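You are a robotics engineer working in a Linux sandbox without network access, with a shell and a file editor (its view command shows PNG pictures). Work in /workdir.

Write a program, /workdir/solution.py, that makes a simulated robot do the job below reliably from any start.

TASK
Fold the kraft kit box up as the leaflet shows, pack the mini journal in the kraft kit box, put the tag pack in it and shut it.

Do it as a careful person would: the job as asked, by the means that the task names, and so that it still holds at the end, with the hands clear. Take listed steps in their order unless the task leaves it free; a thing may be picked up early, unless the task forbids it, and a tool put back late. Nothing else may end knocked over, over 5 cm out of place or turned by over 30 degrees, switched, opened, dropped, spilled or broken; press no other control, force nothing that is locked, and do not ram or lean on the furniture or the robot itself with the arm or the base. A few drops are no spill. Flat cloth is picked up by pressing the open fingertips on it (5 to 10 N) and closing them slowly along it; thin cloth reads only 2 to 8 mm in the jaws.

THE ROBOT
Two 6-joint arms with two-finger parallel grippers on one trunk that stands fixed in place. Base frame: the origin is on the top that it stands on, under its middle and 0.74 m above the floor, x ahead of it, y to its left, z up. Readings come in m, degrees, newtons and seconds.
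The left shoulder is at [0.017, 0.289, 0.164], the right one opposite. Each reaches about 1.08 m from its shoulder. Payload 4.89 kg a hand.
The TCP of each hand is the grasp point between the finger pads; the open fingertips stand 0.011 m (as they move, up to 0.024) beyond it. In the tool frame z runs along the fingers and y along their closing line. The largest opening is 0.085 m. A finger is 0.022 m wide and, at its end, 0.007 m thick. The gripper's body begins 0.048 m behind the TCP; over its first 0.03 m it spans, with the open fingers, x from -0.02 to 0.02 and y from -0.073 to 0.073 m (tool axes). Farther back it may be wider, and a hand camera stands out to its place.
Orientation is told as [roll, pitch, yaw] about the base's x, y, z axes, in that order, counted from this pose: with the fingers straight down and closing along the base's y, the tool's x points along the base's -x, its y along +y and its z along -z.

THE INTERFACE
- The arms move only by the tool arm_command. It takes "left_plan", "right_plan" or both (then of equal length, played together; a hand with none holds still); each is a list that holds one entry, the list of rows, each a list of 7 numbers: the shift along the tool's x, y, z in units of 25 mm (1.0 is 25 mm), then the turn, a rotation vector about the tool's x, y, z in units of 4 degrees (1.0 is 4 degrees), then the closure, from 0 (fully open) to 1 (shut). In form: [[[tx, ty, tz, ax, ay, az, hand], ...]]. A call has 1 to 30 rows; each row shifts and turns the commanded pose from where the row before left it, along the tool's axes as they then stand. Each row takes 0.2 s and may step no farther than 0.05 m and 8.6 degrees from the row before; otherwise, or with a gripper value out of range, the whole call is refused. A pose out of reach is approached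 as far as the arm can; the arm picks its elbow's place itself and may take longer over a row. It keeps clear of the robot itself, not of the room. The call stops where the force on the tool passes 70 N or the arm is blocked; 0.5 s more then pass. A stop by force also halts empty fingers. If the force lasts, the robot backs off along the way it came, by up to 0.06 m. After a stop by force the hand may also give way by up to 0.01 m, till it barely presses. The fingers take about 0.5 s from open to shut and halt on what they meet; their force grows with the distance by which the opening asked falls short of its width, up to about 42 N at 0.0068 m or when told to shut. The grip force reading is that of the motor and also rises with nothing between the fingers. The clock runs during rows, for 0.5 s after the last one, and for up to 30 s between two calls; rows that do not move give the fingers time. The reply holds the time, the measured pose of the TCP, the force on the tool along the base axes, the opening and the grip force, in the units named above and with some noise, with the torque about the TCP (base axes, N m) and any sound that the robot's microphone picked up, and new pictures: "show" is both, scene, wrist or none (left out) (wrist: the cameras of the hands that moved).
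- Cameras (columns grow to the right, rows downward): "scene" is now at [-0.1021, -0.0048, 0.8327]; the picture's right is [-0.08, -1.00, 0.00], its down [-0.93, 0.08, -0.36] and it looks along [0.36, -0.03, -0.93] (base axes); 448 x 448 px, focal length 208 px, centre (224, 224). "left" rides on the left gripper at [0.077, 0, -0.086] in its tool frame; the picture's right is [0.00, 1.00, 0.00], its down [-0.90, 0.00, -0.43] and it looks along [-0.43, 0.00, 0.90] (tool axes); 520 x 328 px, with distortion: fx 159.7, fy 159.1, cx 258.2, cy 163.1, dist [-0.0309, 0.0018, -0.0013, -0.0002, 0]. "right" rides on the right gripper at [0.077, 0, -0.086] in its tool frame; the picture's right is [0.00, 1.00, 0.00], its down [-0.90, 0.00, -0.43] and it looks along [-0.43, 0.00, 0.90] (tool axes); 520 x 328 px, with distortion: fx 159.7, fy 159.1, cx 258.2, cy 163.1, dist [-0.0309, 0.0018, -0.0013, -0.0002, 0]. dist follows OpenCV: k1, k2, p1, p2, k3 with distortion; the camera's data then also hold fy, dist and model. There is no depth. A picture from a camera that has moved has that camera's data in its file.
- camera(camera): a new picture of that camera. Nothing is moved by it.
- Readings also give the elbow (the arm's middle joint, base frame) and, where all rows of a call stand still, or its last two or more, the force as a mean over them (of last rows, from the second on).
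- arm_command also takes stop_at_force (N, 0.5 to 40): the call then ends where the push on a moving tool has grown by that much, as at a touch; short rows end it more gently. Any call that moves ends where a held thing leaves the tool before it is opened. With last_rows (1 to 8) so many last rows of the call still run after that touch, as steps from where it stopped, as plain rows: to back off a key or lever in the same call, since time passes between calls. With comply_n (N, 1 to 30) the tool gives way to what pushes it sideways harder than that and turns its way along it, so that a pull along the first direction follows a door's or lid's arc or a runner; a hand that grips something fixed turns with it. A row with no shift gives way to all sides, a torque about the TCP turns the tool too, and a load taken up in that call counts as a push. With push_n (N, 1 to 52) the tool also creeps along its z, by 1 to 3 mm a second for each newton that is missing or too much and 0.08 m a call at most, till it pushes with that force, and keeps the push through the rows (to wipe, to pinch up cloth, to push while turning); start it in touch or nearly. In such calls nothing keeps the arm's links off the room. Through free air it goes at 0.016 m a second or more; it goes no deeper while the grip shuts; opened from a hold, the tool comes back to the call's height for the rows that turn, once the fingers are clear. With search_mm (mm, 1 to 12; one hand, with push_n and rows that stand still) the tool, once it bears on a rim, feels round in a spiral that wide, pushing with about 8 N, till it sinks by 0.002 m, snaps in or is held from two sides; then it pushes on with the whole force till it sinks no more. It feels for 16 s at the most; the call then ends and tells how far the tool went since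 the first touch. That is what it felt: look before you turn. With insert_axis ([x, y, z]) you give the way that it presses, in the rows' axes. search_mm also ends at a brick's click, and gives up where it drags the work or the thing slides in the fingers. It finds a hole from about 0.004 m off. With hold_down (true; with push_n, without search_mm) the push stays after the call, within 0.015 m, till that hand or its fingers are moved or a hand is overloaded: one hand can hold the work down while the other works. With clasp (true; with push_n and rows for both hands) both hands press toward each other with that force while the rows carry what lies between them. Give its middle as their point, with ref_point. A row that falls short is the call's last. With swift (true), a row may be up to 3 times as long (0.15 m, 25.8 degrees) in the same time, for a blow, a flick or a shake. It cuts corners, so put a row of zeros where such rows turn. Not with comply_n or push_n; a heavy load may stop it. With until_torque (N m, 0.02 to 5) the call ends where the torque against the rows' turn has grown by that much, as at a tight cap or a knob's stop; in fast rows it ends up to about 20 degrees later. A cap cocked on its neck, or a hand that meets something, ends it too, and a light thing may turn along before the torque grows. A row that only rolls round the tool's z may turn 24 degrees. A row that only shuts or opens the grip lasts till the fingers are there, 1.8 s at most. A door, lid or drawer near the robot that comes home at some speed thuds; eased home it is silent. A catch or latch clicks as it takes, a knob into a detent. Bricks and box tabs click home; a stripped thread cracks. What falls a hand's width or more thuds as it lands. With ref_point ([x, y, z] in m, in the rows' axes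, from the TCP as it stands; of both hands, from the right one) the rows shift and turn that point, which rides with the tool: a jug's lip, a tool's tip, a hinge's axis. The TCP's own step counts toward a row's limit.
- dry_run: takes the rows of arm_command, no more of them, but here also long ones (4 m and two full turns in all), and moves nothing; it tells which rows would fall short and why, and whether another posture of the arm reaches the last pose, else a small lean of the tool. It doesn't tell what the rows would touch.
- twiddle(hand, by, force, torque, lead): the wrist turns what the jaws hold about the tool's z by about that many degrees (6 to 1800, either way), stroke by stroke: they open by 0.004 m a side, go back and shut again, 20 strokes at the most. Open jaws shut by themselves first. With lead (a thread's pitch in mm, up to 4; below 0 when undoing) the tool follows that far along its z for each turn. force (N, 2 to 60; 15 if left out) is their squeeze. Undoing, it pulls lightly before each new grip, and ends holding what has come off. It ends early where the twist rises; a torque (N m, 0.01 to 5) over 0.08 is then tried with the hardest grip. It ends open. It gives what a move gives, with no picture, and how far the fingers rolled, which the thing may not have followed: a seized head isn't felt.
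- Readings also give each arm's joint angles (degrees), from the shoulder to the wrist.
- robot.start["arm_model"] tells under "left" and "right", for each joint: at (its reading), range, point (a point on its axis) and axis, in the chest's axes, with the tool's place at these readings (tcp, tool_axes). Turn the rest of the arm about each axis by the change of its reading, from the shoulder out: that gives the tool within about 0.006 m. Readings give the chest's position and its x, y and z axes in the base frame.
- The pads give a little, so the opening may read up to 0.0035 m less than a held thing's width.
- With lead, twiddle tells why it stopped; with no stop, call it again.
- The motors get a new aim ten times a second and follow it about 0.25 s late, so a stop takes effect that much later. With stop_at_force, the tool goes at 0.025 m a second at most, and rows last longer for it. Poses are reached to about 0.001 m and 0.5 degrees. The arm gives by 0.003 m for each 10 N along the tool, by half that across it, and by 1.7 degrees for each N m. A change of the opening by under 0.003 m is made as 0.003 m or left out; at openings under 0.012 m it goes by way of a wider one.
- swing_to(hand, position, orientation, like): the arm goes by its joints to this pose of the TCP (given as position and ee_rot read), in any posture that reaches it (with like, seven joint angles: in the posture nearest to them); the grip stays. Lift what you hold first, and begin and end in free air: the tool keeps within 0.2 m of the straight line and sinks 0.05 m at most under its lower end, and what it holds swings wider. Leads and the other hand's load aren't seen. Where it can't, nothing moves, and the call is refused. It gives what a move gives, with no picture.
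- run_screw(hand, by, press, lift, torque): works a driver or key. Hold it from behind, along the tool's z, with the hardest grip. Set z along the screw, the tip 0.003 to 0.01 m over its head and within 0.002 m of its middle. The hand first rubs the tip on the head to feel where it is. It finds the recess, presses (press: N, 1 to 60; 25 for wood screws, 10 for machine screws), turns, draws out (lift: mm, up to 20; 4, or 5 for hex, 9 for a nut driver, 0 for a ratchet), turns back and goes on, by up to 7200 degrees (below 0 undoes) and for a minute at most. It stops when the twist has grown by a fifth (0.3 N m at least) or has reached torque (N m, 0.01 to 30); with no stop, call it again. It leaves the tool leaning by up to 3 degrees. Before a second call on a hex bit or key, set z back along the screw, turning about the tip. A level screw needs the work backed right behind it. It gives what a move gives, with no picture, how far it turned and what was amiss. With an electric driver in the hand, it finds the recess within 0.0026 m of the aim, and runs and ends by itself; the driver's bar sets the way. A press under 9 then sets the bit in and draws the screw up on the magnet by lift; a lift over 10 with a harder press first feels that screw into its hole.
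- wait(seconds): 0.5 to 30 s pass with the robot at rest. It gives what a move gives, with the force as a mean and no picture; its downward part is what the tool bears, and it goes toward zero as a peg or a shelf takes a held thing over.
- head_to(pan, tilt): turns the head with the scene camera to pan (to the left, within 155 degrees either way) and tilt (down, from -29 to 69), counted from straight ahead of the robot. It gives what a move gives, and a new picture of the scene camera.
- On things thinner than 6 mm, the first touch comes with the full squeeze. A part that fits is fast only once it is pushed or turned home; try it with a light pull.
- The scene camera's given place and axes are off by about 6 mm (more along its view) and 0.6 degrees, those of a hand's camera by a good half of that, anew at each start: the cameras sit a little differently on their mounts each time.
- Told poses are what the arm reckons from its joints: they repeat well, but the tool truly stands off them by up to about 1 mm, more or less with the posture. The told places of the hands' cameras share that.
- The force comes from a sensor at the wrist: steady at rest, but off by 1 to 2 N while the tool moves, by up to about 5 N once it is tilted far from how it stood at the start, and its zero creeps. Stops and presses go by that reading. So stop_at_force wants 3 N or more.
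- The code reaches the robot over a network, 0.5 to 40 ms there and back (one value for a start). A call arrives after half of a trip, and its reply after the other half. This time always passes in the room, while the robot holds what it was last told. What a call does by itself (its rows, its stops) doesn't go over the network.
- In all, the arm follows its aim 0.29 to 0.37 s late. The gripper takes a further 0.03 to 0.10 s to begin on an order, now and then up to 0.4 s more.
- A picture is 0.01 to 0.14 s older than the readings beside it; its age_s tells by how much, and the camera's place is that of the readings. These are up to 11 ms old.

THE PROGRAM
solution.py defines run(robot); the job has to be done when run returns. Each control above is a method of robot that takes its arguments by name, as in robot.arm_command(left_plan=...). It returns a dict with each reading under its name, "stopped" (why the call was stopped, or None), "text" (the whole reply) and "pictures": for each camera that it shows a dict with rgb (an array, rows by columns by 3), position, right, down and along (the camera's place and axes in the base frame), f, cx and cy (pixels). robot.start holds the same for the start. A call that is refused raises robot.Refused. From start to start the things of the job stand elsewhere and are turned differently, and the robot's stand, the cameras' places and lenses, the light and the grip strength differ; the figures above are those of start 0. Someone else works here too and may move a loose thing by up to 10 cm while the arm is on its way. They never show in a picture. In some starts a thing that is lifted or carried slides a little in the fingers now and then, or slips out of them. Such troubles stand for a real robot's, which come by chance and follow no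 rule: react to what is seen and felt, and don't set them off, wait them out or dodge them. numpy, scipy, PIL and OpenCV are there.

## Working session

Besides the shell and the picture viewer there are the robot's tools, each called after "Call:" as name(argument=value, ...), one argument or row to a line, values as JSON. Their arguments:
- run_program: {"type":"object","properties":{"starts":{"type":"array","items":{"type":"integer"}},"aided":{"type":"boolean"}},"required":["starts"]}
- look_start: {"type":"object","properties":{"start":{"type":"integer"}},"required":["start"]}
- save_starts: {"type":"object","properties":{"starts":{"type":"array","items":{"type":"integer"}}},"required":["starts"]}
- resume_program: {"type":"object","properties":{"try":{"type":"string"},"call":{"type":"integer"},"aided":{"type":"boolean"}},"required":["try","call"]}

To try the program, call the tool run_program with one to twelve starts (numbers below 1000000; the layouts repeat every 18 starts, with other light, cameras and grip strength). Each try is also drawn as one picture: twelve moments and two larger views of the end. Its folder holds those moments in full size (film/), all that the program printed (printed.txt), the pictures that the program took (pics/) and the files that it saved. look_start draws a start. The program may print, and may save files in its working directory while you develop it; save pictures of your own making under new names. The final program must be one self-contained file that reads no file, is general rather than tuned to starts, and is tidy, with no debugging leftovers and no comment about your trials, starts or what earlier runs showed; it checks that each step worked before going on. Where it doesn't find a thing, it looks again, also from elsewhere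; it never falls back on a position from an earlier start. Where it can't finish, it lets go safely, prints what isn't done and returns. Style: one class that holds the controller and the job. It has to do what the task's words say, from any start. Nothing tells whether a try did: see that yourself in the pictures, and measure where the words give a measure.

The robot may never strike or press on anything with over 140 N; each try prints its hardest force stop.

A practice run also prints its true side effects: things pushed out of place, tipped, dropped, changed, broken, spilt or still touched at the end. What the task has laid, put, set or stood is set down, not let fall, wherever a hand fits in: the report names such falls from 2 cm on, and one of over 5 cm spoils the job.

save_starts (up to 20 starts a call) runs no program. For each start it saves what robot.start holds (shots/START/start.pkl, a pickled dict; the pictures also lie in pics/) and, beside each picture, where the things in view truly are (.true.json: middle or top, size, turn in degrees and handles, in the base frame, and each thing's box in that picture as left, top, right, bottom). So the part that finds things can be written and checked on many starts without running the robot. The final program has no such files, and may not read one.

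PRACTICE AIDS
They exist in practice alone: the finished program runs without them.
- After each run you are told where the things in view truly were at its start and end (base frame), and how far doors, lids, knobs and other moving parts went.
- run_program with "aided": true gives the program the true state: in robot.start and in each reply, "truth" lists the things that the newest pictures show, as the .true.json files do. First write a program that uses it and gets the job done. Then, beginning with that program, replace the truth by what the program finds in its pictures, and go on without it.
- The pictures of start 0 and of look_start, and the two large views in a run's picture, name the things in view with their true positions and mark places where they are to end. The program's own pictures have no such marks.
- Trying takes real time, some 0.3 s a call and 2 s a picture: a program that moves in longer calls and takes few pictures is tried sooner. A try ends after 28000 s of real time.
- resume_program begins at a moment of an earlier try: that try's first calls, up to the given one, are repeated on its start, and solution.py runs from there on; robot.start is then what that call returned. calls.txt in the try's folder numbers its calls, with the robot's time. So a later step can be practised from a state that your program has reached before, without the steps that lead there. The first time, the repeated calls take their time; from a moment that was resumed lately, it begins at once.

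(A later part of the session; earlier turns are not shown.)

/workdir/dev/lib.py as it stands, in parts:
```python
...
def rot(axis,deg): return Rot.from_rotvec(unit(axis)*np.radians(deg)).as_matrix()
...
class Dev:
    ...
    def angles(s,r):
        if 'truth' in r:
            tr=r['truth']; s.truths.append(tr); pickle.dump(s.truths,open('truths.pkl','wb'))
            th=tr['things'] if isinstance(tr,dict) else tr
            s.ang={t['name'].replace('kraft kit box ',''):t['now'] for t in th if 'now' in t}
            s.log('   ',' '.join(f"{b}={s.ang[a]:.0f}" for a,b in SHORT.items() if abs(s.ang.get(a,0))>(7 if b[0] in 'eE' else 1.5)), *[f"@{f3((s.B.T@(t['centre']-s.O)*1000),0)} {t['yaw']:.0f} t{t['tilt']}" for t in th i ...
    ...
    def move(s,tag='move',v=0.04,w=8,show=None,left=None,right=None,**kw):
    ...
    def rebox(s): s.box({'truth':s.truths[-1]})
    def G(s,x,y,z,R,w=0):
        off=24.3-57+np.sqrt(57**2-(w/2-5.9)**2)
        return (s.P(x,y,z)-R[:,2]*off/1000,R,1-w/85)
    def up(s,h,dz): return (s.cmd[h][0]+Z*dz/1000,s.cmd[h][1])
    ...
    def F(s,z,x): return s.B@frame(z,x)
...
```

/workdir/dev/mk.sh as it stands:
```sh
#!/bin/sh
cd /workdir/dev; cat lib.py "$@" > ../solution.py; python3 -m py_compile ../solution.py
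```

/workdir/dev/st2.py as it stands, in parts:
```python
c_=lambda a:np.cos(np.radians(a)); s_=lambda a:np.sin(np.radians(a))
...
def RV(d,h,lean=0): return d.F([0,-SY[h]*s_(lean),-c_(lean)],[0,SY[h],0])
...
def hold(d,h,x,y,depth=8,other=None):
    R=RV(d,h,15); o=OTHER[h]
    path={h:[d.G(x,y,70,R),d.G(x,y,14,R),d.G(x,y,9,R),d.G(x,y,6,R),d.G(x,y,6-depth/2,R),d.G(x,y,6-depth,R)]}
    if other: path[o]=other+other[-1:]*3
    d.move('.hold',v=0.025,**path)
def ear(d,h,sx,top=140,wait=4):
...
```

```bash
cd /workdir/dev; cat > st3.py <<'EOF'
def press_top(d):
    R=RV(d,'right'); T=lambda z:d.G(65.5,0,z,R)
    d.move('.go',right=[T(70),T(70),T(70),T(47)],v=0.02)
    for z in (40,36,32): d.move('press',right=[T(z),T(z)],v=0.002,show='wrist')
    d.move('.up',right=[T(70)],show='wrist')
def repose(d,x,y,psi):
    T=lambda z,w:d.G(65.5,0,z,RV(d,'right'),w)
    d.move('.grip',right=[T(70,40),T(70,40),T(70,40),T(16,40),T(16,20),T(16,0),T(16,0),T(16,0)],v=0.02)
    d.B=rot(Z,psi); d.O=np.array([x,y,0])
    d.move('slide',right=[T(16,0),T(16,0)],v=0.012,w=4)
    d.move('.rel',right=[T(16,40)]*3)
    d.move('.rel',right=[T(70,40)],show='wrist'); d.rebox()
WING=dict(lift=[(23,0),(23,0),(22,5),(20.5,10),(19,15),(18.5,18),(18.5,18)],off=[(31,12),(38,8),(38,2)],on=[(29,2),(25,10),(19,19),(10,20),(0,20),(-16,18),(-24,16)])
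def wings(d,zend=11):
    RL=RV(d,'left'); RR=RV(d,'right'); x=-183
    def both(tag,pts,**kw):
        d.move(tag,left=[d.G(x,81.8+y+11,z,RL) for y,z in pts],right=[d.G(x,-81.8-y-11,z,RR) for y,z in pts],**kw)
    both('.go',[(40,70),(40,24),(40,8)],v=0.03)
    both('.down',[(40,3),(40,1),(40,-1),(34,-1)],v=0.004)
    both('lift',WING['lift'],v=0.003,show='wrist')
    both('.off',WING['off'],v=0.008,show='wrist')
    both('on',WING['on']+[(-31,zend)]*2,v=0.005,show='wrist')
    d.robot.wait(seconds=5)
    both('.off',[(-24,17),(-14,22),(0,24),(15,24),(20,70)],v=0.008,show='wrist'); d.rebox()
def flap(d,zend=11):
    R=d.F([0,0,-1],[0,1,0]); R=d.F([0,0,-1],[-1,0,0]); y=30
    T=lambda a,z:d.G(-236-a-11,y,z,R)
    hold(d,'right',-150,-40,14,[T(40,70),T(40,8),T(40,8)])
    d.move('.down',left=[T(40,3),T(40,1),T(40,-2),T(34,-2)],v=0.004)
    d.move('in',left=[T(25,-2)]*2,v=0.003)
    d.move('lift',left=[T(a,z) for a,z in ((25,0),(24,5),(22.5,10),(21,14),(20,17),(20,17))],v=0.003,show='wrist')
    d.move('.off',left=[T(*p) for p in WING['off']],v=0.008,show='wrist')
    d.move('on',left=[T(*p) for p in WING['on']+[(-31,zend)]*2],v=0.005,show='wrist')
    d.robot.wait(seconds=5)
    d.move('.off',left=[T(*p) for p in [(-24,17),(-14,22),(0,24),(15,24),(20,70)]],v=0.008,show='wrist')
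    d.move('.rel',right=[d.up('right',70)]); d.rebox()
EOF
cat > e11.py <<'EOF'
def run(robot):
    d=Dev(robot); d.angles(robot.camera(camera='right')); d.rebox()
    d.move('.away',left=[d.G(-35,140,90,RV(d,'left'))])
    press_top(d); repose(d,.31,-.02,-20)
    ear(d,'right',-1,147); ear(d,'left',-1,147); d.angles(robot.camera(camera='left')); d.rebox()
    wings(d); flap(d)
EOF
./mk.sh st2.py st3.py e11.py; tail -2 ../runs/018_start7/calls.txt
```

```text
56 134.9 s arm_command
57 135.9 s arm_command
```

Call:
resume_program(
  try="018_start7",
  call=57,
  aided=true,
)

```text
start 7: the program ran to its end; ended at 246 s after 40 calls; force stops 0; side effects: none; picture: runs/019_start7/film.png
truly, at the start (base frame, m): kraft kit box middle [0.22, 0.011, 0.002], turned 118.0 degrees; mini journal middle [0.211, -0.243, 0.009], turned 47.0 degrees; kraft kit box inside top [0.218, 0.01, 0.003], turned 118.0 degrees; tag pack middle [0.138, 0.236, 0.008], turned 101.0 degrees; kraft kit box inner wall middle [0.338, 0.073, 0.002], turned to 0.0 degrees (shut 90.0, open 0.0); kraft kit box left front ear middle [0.349, -0.041, 0.002], turned to 0.0 degrees (shut 90.0, open 0.0); kraft kit box wall top middle [0.319, 0.063, 0.002], turned to -0.0 degrees (shut 90.0, open 0.0); kraft kit box right front ear middle [0.25, 0.147, 0.002], turned to 0.0 degrees (shut 90.0, open 0.0); kraft kit box left side middle [0.269, -0.083, 0.002], turned to 0.0 degrees (shut 90.0, open 0.0); kraft kit box front wall middle [0.298, 0.052, 0.002], turned to -0.0 degrees (shut 90.0, open 0.0)
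truly, at the end (base frame, m): kraft kit box middle [0.311, -0.023, 0.002], turned 69.0 degrees; mini journal middle [0.211, -0.243, 0.009], turned 47.0 degrees; kraft kit box inside top [0.31, -0.022, 0.003], turned 69.0 degrees; tag pack middle [0.138, 0.236, 0.008], turned 101.0 degrees; kraft kit box left lid wing middle [0.119, -0.035, 0.016], turned to 95.9 degrees (shut 90.0, open 0.0); kraft kit box lid middle [0.151, 0.039, 0.002], turned to 0.2 degrees (shut 90.0, open 0.0); kraft kit box lid flap middle [0.077, 0.068, 0.002], turned to 0.2 degrees (shut 90.0, open 0.0); kraft kit box left back ear middle [0.226, -0.059, 0.022], turned to 88.3 degrees (shut 90.0, open 0.0); kraft kit box back wall middle [0.228, 0.009, 0.002], turned to -0.2 degrees (shut 90.0, open 0.0); kraft kit box right lid wing middle [0.177, 0.115, 0.016], turned to 95.7 degrees (shut 90.0, open 0.0); kraft kit box right back ear middle [0.273, 0.061, 0.022], turned to 87.7 degrees (shut 90.0, open 0.0); kraft kit box left side middle [0.28, -0.104, 0.021], turned to 88.4 degrees (shut 90.0, open 0.0); kraft kit box right side middle [0.343, 0.058, 0.021], turned to 88.4 degrees (shut 90.0, open 0.0); kraft kit box wall top middle [0.373, -0.047, 0.041], turned to 83.0 degrees (shut 90.0, open 0.0); kraft kit box inner wall middle [0.369, -0.046, 0.022], turned to 95.8 degrees (shut 90.0, open 0.0); kraft kit box front wall middle [0.376, -0.048, 0.021], turned to 89.2 degrees (shut 90.0, open 0.0)
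truly, parts that move: kraft kit box inner wall turns from 90 (shut) to 0 (open) degrees: 0 at the start, 0 to 109.3 on the way, 95.8 at the end; kraft kit box left front ear turns from 90 (shut) to 0 (open) degrees: 0 at the start, 0 to 89.7 on the way, 89.5 at the end; kraft kit box wall top turns from 90 (shut) to 0 (open) degrees: -0 at the start, -0 to 92.6 on the way, 83 at the end; kraft kit box right front ear turns from 90 (shut) to 0 (open) degrees: 0 at the start, 0 to 89.7 on the way, 89.5 at the end; kraft kit box left side turns from 90 (shut) to 0 (open) degrees: 0 at the start, 0 to 89.3 on the way, 88.4 at the end; kraft kit box front wall turns from 90 (shut) to 0 (open) degrees: -0 at the start, -0 to 89.9 on the way, 89.2 at the end; kraft kit box right side turns from 90 (shut) to 0 (open) degrees: 88.5 at the start, 87.8 to 89.3 on the way, 88.4 at the end; kraft kit box right back ear turns from 90 (shut) to 0 (open) degrees: -4.6 at the start, -4.6 to 151.6 on the way, 87.7 at the end
```

```bash
cd /workdir; cat runs/019*/log.txt | cut -c1-220; tail -3 runs/019*/printed.txt
```

```text
    S+=88 S-=88 E+=90 F=90 T=73 I=106 @[220 8 2] 116 t0
press 140s | R p[65.0 -0.1 42.6] e[-0.6 -0.1 2.6] F[-1.4 -0.6 6.8]
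    S+=88 S-=88 E+=90 F=89 T=80 I=99 @[0 0 2] 116 t0
press 142s | R p[65.6 -0.1 42.3] e[0.0 -0.1 6.3] F[-2.2 -2.0 15.8] ## heard: click, click
    S+=88 S-=88 E+=90 F=89 T=81 I=98 @[0 0 2] 116 t1
press 143s | R p[66.5 -0.4 41.7] e[0.9 -0.4 9.7] F[-2.6 -1.1 24.7]
    S+=88 S-=88 E+=90 F=89 T=84 I=95 @[0 0 3] 116 t2
    S+=88 S-=88 E+=90 F=89 T=84 I=94 @[0 0 2] 116 t0
slide 150s | R p[65.7 -0.4 15.6] F[-0.3 -0.2 0.0] w9.6
    S+=88 S-=88 E+=90 F=89 T=83 I=96 @[0 0 2] 70 t0
    S+=88 S-=88 F=89 T=83 I=96 e+=88 e-=88 @[0 0 2] 70 t0
lift 201s | L p[-182.5 117.1 18.4] e[0.6 5.3 0.4] a1.2 F[-1.9 22.3 8.0] | R p[-183.1 -120.0 17.1] e[-0.0 -8.1 -0.9] a1.5 F[0.3 -24.8 8.0]
    S+=88 S-=88 F=89 T=83 I=96 e+=88 e-=88 W+=36 W-=34 @[0 -1 2] 70 t0
    S+=88 S-=88 F=89 T=83 I=96 e+=88 e-=88 W+=15 W-=13 @[0 0 2] 70 t0
on 209s | L p[-181.8 61.6 12.2] e[1.2 -0.3 1.2] F[-0.4 1.1 2.7] | R p[-182.0 -62.1 11.9] e[1.1 -0.3 0.9] F[-0.2 -1.8 2.7]
    S+=88 S-=88 T=83 I=96 e+=88 e-=88 W+=162 W-=163 @[-0 1 2] 70 t0
    S+=88 S-=88 F=89 T=83 I=96 e+=88 e-=88 W+=96 W-=96 @[-0 1 2] 70 t0
in 226s | L p[-276.7 30.8 0.2] e[-4.4 0.6 2.2] a0.8 F[-17.2 3.4 12.0]
lift 230s | L p[-266.4 30.3 17.3] F[0.4 -0.1 -0.1]
    S+=88 S-=88 F=89 T=83 I=96 e-=88 W+=96 W-=96 @[3 -3 2] 69 t0
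    S+=88 S-=88 F=89 T=83 I=96 e-=88 W+=96 W-=96 @[3 -3 2] 69 t0
on 236s | L p[-215.9 29.7 10.5] F[0.2 0.2 -0.1]
    S+=88 S-=88 F=89 T=83 I=96 e-=88 W+=96 W-=96 @[3 -3 2] 69 t0
    S+=88 S-=88 F=89 T=83 I=96 e-=88 W+=96 W-=96 @[3 -3 2] 69 t0
```

```bash
cd /workdir/dev; grep -n "" ../runs/019_start7/calls.txt | tail -13 | tr '\n' ';'; cat > e12.py <<'EOF'
def run(robot):
    d=Dev(robot); d.angles(robot.camera(camera='right')); d.rebox()
    R=d.F([0,0,-1],[-1,0,0]); y=20
    T=lambda a,z:d.G(-236-a-11,y,z,R)
    hold(d,'right',-150,y,17,[T(40,70),T(40,8),T(40,8)])
    d.move('.down',left=[T(40,3),T(40,1),T(40,-2),T(34,-2)],v=0.004)
    d.move('in',left=[T(26.5,-2)]*2,v=0.003,show='wrist')
    for p in ((27,0),(27,2)),((26.5,5),),((25,10),),((23.5,14),(22,17)):
        d.move('lift',left=[T(a,z) for a,z in p],v=0.003,show='wrist')
    d.move('.off',left=[T(*p) for p in WING['off']],v=0.008,show='wrist')
    d.move('on',left=[T(*p) for p in WING['on']+[(-31,11)]*2],v=0.005,show='wrist')
    d.robot.wait(seconds=5)
    d.move('.off',left=[T(*p) for p in [(-24,17),(-14,22),(0,24),(15,24),(20,70)]],v=0.008,show='wrist')
    d.move('.rel',right=[d.up('right',70)]); d.rebox()
EOF
./mk.sh st2.py st3.py e12.py
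```

```text
85:85 203.7 s arm_command;86:86 208.9 s arm_command;87:87 214.5 s wait;88:88 217.9 s arm_command;89:89 222.4 s arm_command;90:90 224.2 s arm_command;91:91 226.3 s arm_command;92:92 229.6 s arm_command;93:93 231.2 s arm_command;94:94 235.9 s arm_command;95:95 241.4 s wait;96:96 244.8 s arm_command;97:97 245.9 s arm_command;
```

Call:
resume_program(
  try="019_start7",
  call=88,
  aided=true,
)

```text
start 7: the program ran to its end; ended at 247 s after 13 calls; force stops 1, the hardest at 70 N; side effects: none; picture: runs/020_start7/film.png
truly, at the start (base frame, m): kraft kit box middle [0.22, 0.011, 0.002], turned 118.0 degrees; mini journal middle [0.211, -0.243, 0.009], turned 47.0 degrees; kraft kit box inside top [0.218, 0.01, 0.003], turned 118.0 degrees; tag pack middle [0.138, 0.236, 0.008], turned 101.0 degrees; kraft kit box inner wall middle [0.338, 0.073, 0.002], turned to 0.0 degrees (shut 90.0, open 0.0); kraft kit box left front ear middle [0.349, -0.041, 0.002], turned to 0.0 degrees (shut 90.0, open 0.0); kraft kit box wall top middle [0.319, 0.063, 0.002], turned to -0.0 degrees (shut 90.0, open 0.0); kraft kit box right front ear middle [0.25, 0.147, 0.002], turned to 0.0 degrees (shut 90.0, open 0.0); kraft kit box left side middle [0.269, -0.083, 0.002], turned to 0.0 degrees (shut 90.0, open 0.0); kraft kit box front wall middle [0.298, 0.052, 0.002], turned to -0.0 degrees (shut 90.0, open 0.0)
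truly, at the end (base frame, m): kraft kit box middle [0.314, -0.02, 0.002], turned 70.0 degrees; mini journal middle [0.211, -0.243, 0.009], turned 47.0 degrees; kraft kit box inside top [0.313, -0.019, 0.003], turned 70.0 degrees; tag pack middle [0.138, 0.236, 0.008], turned 101.0 degrees; kraft kit box lid flap middle [0.078, 0.065, 0.002], turned to 0.1 degrees (shut 90.0, open 0.0); kraft kit box lid middle [0.152, 0.038, 0.002], turned to 0.0 degrees (shut 90.0, open 0.0); kraft kit box right lid wing middle [0.177, 0.115, 0.016], turned to 95.7 degrees (shut 90.0, open 0.0); kraft kit box back wall middle [0.231, 0.01, 0.002], turned to -0.0 degrees (shut 90.0, open 0.0); kraft kit box left lid wing middle [0.123, -0.037, 0.016], turned to 95.9 degrees (shut 90.0, open 0.0); kraft kit box right back ear middle [0.274, 0.064, 0.021], turned to 87.7 degrees (shut 90.0, open 0.0); kraft kit box left back ear middle [0.23, -0.058, 0.021], turned to 88.3 degrees (shut 90.0, open 0.0); kraft kit box right side middle [0.344, 0.062, 0.021], turned to 88.4 degrees (shut 90.0, open 0.0); kraft kit box left side middle [0.285, -0.102, 0.021], turned to 88.4 degrees (shut 90.0, open 0.0); kraft kit box wall top middle [0.377, -0.042, 0.041], turned to 83.0 degrees (shut 90.0, open 0.0); kraft kit box inner wall middle [0.373, -0.041, 0.022], turned to 95.8 degrees (shut 90.0, open 0.0); kit box leaflet middle [-0.208, 0.083, 0.133], turned 80.0 degrees
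truly, parts that move: kraft kit box inner wall turns from 90 (shut) to 0 (open) degrees: 0 at the start, 0 to 105.5 on the way, 95.8 at the end; kraft kit box left front ear turns from 90 (shut) to 0 (open) degrees: 0 at the start, 0 to 0 on the way, 0 at the end; kraft kit box wall top turns from 90 (shut) to 0 (open) degrees: -0 at the start, -0 to 84.4 on the way, 83 at the end; kraft kit box right front ear turns from 90 (shut) to 0 (open) degrees: 0 at the start, 0 to 0 on the way, 0 at the end; kraft kit box left side turns from 90 (shut) to 0 (open) degrees: 0 at the start, 0 to 88.5 on the way, 88.4 at the end; kraft kit box front wall turns from 90 (shut) to 0 (open) degrees: -0 at the start, -0 to 89.6 on the way, 89.2 at the end; kraft kit box right side turns from 90 (shut) to 0 (open) degrees: 87.9 at the start, 87.9 to 88.5 on the way, 88.4 at the end; kraft kit box right back ear turns from 90 (shut) to 0 (open) degrees: -4.6 at the start, -4.6 to 151.6 on the way, 87.7 at the end
```

```bash
cd /workdir; cat runs/020*/log.txt | sed 's/S+=88 S-=88//' | cut -c1-220; tail -3 runs/020*/printed.txt
```

```text
     F=89 T=83 I=96 e+=88 e-=88 W+=96 W-=96 @[310 -19 2] 70 t0
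.down 224s | L p[-284.0 19.9 0.3] e[-3.1 -0.2 2.3] F[0.4 0.4 0.2] STOP in row 6 (left hand): F passed its limit at 7
in 226s | L p[-274.5 20.2 0.0] e[-0.9 0.3 2.0] F[-5.4 1.2 12.5]
     F=89 T=83 I=96 e-=88 W+=96 W-=96 @[3 0 2] 70 t0
lift 227s | L p[-274.3 20.4 1.4] F[0.4 0.0 0.0]
     F=89 T=83 I=96 e-=88 W+=96 W-=96 @[3 0 2] 70 t0
lift 228s | L p[-274.2 20.4 4.5] F[0.5 0.2 -0.5]
     F=89 T=83 I=96 e-=88 W+=96 W-=96 @[3 0 2] 70 t0
lift 229s | L p[-272.7 21.0 9.4] e[-0.6 1.0 -0.6] F[0.2 -0.2 -0.2]
     F=89 T=83 I=96 e-=88 W+=96 W-=96 @[3 0 2] 70 t0
lift 230s | L p[-269.5 20.2 16.3] F[-0.1 -0.1 -0.4]
     F=89 T=83 I=96 e-=88 W+=96 W-=96 @[3 0 2] 70 t0
     F=89 T=83 I=96 e-=88 W+=96 W-=96 @[3 0 2] 70 t0
on 237s | L p[-218.1 20.9 13.0] e[-3.3 1.3 2.0] a2.9 F[-16.0 3.1 6.1]
     F=89 T=83 I=96 e-=88 W+=96 W-=96 @[5 1 2] 70 t0
     F=89 T=83 I=96 e-=88 W+=96 W-=96 @[4 0 2] 70 t0
```

```bash
cd /workdir/dev; cat >> st3.py <<'EOF'
def pin(d,h,x,y,force,other=None,lean=15):
    R=RV(d,h,lean); o=OTHER[h]
    path={h:[d.G(x,y,70,R),d.G(x,y,14,R),d.G(x,y,8,R),d.G(x,y,5.5,R)]}
    if other: path[o]=other+other[-1:]
    d.move('.pin',v=0.025,**path)
    d.move('pin',**{h:[d.cmd[h]]*10},push_n=force,hold_down=True)
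def raise_lid(d):
    R=d.F([0,0,-1],[-1,0,0]); y=20
    T=lambda a,z:d.G(-69-a-11,y,z,R); A=lambda t,r=165.5,dz=0:T(r*c_(t),r*s_(t)-dz)
    pin(d,'right',0,y,30,[T(180,70),T(180,8),T(180,4)])
    d.move('.in',left=[T(178,1),T(168,1),T(167,1)],v=0.003)
    d.move('.in',left=[T(167,-1.5)]*2,v=0.001)
    d.move('in',left=[T(166,-1.5)]*2,v=0.001)
    d.move('arc',left=[A(t) for t in (0,3,8,15,22,30,30)],v=0.012,show='wrist')
    d.robot.wait(seconds=2)
    d.move('.off',left=[T(175,70),T(178,15)],v=0.025,show='wrist')
EOF
cat > e12.py <<'EOF'
def run(robot):
    d=Dev(robot); d.angles(robot.camera(camera='right')); d.rebox()
    R=d.F([0,0,-1],[-1,0,0]); y=20
    T=lambda a,z:d.G(-236-a-11,y,z,R)
    pin(d,'right',-150,y,45,[T(38,70),T(38,8),T(38,4)])
    d.move('in',left=[T(38,1),T(33,1),T(29,1),T(29,1)],v=0.002)
    d.move('down',left=[T(29,-2)]*2,v=0.001)
    d.move('in',left=[T(26.5,-2)]*2,v=0.001,show='wrist')
    for p in ((26.5,0),(26.5,2)),((26,5),),((24.5,10),),((23,14),(21.5,17)):
        d.move('lift',left=[T(a,z) for a,z in p],v=0.003,show='wrist')
    d.move('.off',left=[T(*p) for p in WING['off']],v=0.008,show='wrist')
    d.move('on',left=[T(*p) for p in WING['on']+[(-31,11)]*2],v=0.005,show='wrist')
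    d.robot.wait(seconds=5)
    d.move('.off',left=[T(*p) for p in [(-24,17),(-14,22),(0,24),(15,24),(20,70)]],v=0.008,show='wrist')
    d.move('.rel',right=[d.up('right',70)]); d.rebox()
    raise_lid(d)
EOF
./mk.sh st2.py st3.py e12.py
```

```text
(no output)
```

Call:
resume_program(
  try="019_start7",
  call=88,
  aided=true,
)

```text
start 7: the program ran to its end; ended at 271 s after 23 calls; force stops 0; side effects: kit box is still touched; picture: runs/021_start7/film.png
truly, at the start (base frame, m): kraft kit box middle [0.22, 0.011, 0.002], turned 118.0 degrees; mini journal middle [0.211, -0.243, 0.009], turned 47.0 degrees; kraft kit box inside top [0.218, 0.01, 0.003], turned 118.0 degrees; tag pack middle [0.138, 0.236, 0.008], turned 101.0 degrees; kraft kit box inner wall middle [0.338, 0.073, 0.002], turned to 0.0 degrees (shut 90.0, open 0.0); kraft kit box left front ear middle [0.349, -0.041, 0.002], turned to 0.0 degrees (shut 90.0, open 0.0); kraft kit box wall top middle [0.319, 0.063, 0.002], turned to -0.0 degrees (shut 90.0, open 0.0); kraft kit box right front ear middle [0.25, 0.147, 0.002], turned to 0.0 degrees (shut 90.0, open 0.0); kraft kit box left side middle [0.269, -0.083, 0.002], turned to 0.0 degrees (shut 90.0, open 0.0); kraft kit box front wall middle [0.298, 0.052, 0.002], turned to -0.0 degrees (shut 90.0, open 0.0)
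truly, at the end (base frame, m): kraft kit box middle [0.314, -0.017, 0.001], turned 70.0 degrees; mini journal middle [0.211, -0.243, 0.009], turned 47.0 degrees; kraft kit box inside top [0.312, -0.016, 0.003], turned 70.0 degrees; tag pack middle [0.138, 0.236, 0.008], turned 101.0 degrees; kraft kit box lid flap middle [0.093, 0.064, 0.022], turned to 91.9 degrees (shut 90.0, open 0.0); kraft kit box inner wall middle [0.372, -0.038, 0.022], turned to 95.9 degrees (shut 90.0, open 0.0); kraft kit box wall top middle [0.376, -0.039, 0.041], turned to 83.0 degrees (shut 90.0, open 0.0); kraft kit box right side middle [0.343, 0.065, 0.021], turned to 88.4 degrees (shut 90.0, open 0.0); kraft kit box front wall middle [0.379, -0.04, 0.021], turned to 89.2 degrees (shut 90.0, open 0.0); kraft kit box right back ear middle [0.273, 0.067, 0.021], turned to 87.7 degrees (shut 90.0, open 0.0); kraft kit box lid middle [0.152, 0.043, 0.005], turned to -2.1 degrees (shut 90.0, open 0.0); kraft kit box back wall middle [0.23, 0.014, 0.003], turned to 3.4 degrees (shut 90.0, open 0.0); kraft kit box left front ear middle [0.354, -0.098, 0.022], turned to 89.5 degrees (shut 90.0, open 0.0); kraft kit box left side middle [0.284, -0.098, 0.021], turned to 88.4 degrees (shut 90.0, open 0.0); kraft kit box left back ear middle [0.229, -0.054, 0.021], turned to 88.3 degrees (shut 90.0, open 0.0); kraft kit box right lid wing middle [0.178, 0.119, 0.02], turned to 95.6 degrees (shut 90.0, open 0.0)
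truly, parts that move: kraft kit box inner wall turns from 90 (shut) to 0 (open) degrees: 0 at the start, 0 to 95.9 on the way, 95.9 at the end; kraft kit box left front ear turns from 90 (shut) to 0 (open) degrees: 0 at the start, 0 to 89.5 on the way, 89.5 at the end; kraft kit box wall top turns from 90 (shut) to 0 (open) degrees: -0 at the start, -0 to 83 on the way, 83 at the end; kraft kit box right front ear turns from 90 (shut) to 0 (open) degrees: 0 at the start, 0 to 0 on the way, 0 at the end; kraft kit box left side turns from 90 (shut) to 0 (open) degrees: 0 at the start, 0 to 88.4 on the way, 88.4 at the end; kraft kit box front wall turns from 90 (shut) to 0 (open) degrees: -0 at the start, -0 to 89.2 on the way, 89.2 at the end; kraft kit box right lid wing turns from 90 (shut) to 0 (open) degrees: 95.8 at the start, 95.6 to 95.8 on the way, 95.6 at the end; kraft kit box left lid wing turns from 90 (shut) to 0 (open) degrees: 96 at the start, 95.9 to 96 on the way, 95.9 at the end
```

```bash
cd /workdir; cat runs/021*/log.txt | sed 's/S+=88 S-=88//;s/F=89 T=83 I=96//' | cut -c1-260; tail -3 runs/021*/printed.txt
```

```text
      e+=88 e-=88 W+=96 W-=96 @[310 -19 2] 70 t0
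pin 225s | R p[-149.3 21.9 4.8] e[0.6 2.1 -0.7] F[0.2 -13.7 35.6]
in 227s | L p[-277.4 20.0 0.3] e[-1.4 -0.2 -0.7] F[-5.5 -1.5 0.3]
down 228s | L p[-277.0 20.2 -0.1] e[-1.0 0.1 1.9] F[-4.0 0.8 2.7]
in 230s | L p[-276.9 19.9 0.1] e[-3.1 -0.1 2.1] a0.7 F[-15.5 0.7 9.4]
      e-=88 W+=96 W-=96 @[1 3 2] 70 t0
lift 232s | L p[-276.9 19.9 1.0] e[-3.1 -0.1 -1.0] a0.7 F[-10.6 0.2 -0.4]
      e-=88 W+=96 W-=96 P=2 @[1 3 2] 70 t0
lift 232s | L p[-276.1 20.4 3.6] e[-2.8 0.4 -1.4] a0.8 F[-12.4 -0.1 -1.6]
      e-=88 W+=96 W-=96 P=7 @[1 3 2] 70 t0
lift 234s | L p[-275.1 20.7 8.4] e[-3.3 0.8 -1.6] a0.9 F[-11.4 -0.6 -3.2]
      e-=88 W+=96 W-=96 P=16 @[1 3 2] 70 t0
lift 235s | L p[-272.3 20.9 15.8] e[-3.5 0.8 -1.2] F[-11.1 1.7 0.6]
      e-=88 W+=96 W-=96 P=31 @[1 3 2] 70 t0
      e-=88 W+=96 W-=96 P=10 @[1 3 2] 70 t0
on 241s | L p[-218.9 20.0 14.2] e[-4.4 0.4 3.1] a3.5 F[-19.1 3.3 7.6]
      e+=88 e-=88 W+=96 W-=96 P=156 @[1 3 2] 70 t0
      e-=88 W+=96 W-=96 P=92 @[2 3 2] 70 t0
pin 257s | R p[0.8 23.7 4.9] e[0.8 3.3 -0.7] a1.0 F[-2.5 -2.4 31.3]
in 263s | L p[-248.5 20.1 0.0] e[-2.4 0.1 1.5] F[-7.2 0.4 4.3]
arc 266s | L p[-224.1 20.2 83.6] F[-3.6 -0.1 0.5]
      e-=88 B=19 L=15 W+=96 W-=96 P=93 @[0 0 1] 70 t0
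      e-=88 B=3 L=-2 W+=96 W-=96 P=92 @[1 0 1] 70 t0
```

```bash
cd /workdir/dev; cat >> st3.py <<'EOF'
def grip_front(d,lean=45,y=-45):
    R=RV(d,'right',lean); T=lambda t,w:d.G(65.5,y-t*s_(lean),27+t*c_(lean),R,w)
    d.move('.up',right=[d.up('right',60)])
    d.move('.grip',right=[T(60,36),T(60,36),T(0,36),T(0,20),T(0,0),T(0,0),T(0,0)],v=0.02)
    return T
def raise_lid(d):
    R=d.F([0,0,-1],[-1,0,0]); y=30
    T=lambda a,z:d.G(-69-a-11,y,z,R); A=lambda t,r=165.5,dz=0:T(r*c_(t),r*s_(t)-dz)
    d.move('.in',left=[T(178,4)])
    d.move('.in',left=[T(178,1),T(168,1),T(167,1)],v=0.003)
    d.move('.in',left=[T(167,-1.5)]*2,v=0.001)
    d.move('in',left=[T(166,-1.5)]*2,v=0.001)
    d.move('arc',left=[A(t,166) for t in (0,3,8,15,22,30,38)],v=0.012,show='wrist')
    d.move('arc',left=[A(t,167,dz) for t,dz in ((46,3),(54,8),(62,14),(70,18),(80,20),(90,20),(97,20))],v=0.015,show='wrist')
    d.robot.wait(seconds=5)
    d.move('.off',left=[A(t,167,20) for t in (80,65,50)]+[T(125,105)],v=0.025,show='wrist')
def shut(d,G):
    R=d.F([0,0,-1],[-1,0,0]); y=30
    T=lambda a,z:d.G(-69-a-11,y,z,R); A=lambda t,r=165.5,dz=0:T(r*c_(t),r*s_(t)-dz)
    Lp=lambda l,r=108:T(-r*s_(l)+1.5*c_(l),40.5+r*c_(l)+1.5*s_(l))
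    d.move('shut',left=[A(t,167,20) for t in (54,65,80,90,97)]+[Lp(l) for l in (20,32,45)],v=0.02,show='wrist')
    d.move('.rel',right=[G(0,36)]*3+[G(70,36)])
    for ls in ((45,),(55,65),(72,),(78,),(84,),(90,),(93,)):
        d.move('shut',left=[Lp(l) for l in ls+ls[-1:]],v=0.006,show='wrist')
    d.move('rel',left=[d.up('left',30),d.up('left',100)],v=0.01,show='wrist')
    d.robot.wait(seconds=10); d.angles(d.robot.camera(camera='left'))
EOF
cat > e13.py <<'EOF'
def run(robot):
    d=Dev(robot); d.angles(robot.camera(camera='right')); d.rebox()
    G=grip_front(d); raise_lid(d); shut(d,G)
EOF
./mk.sh st2.py st3.py e13.py; tail -1 ../runs/021_start7/calls.txt
```

```text
111 270.5 s arm_command
```

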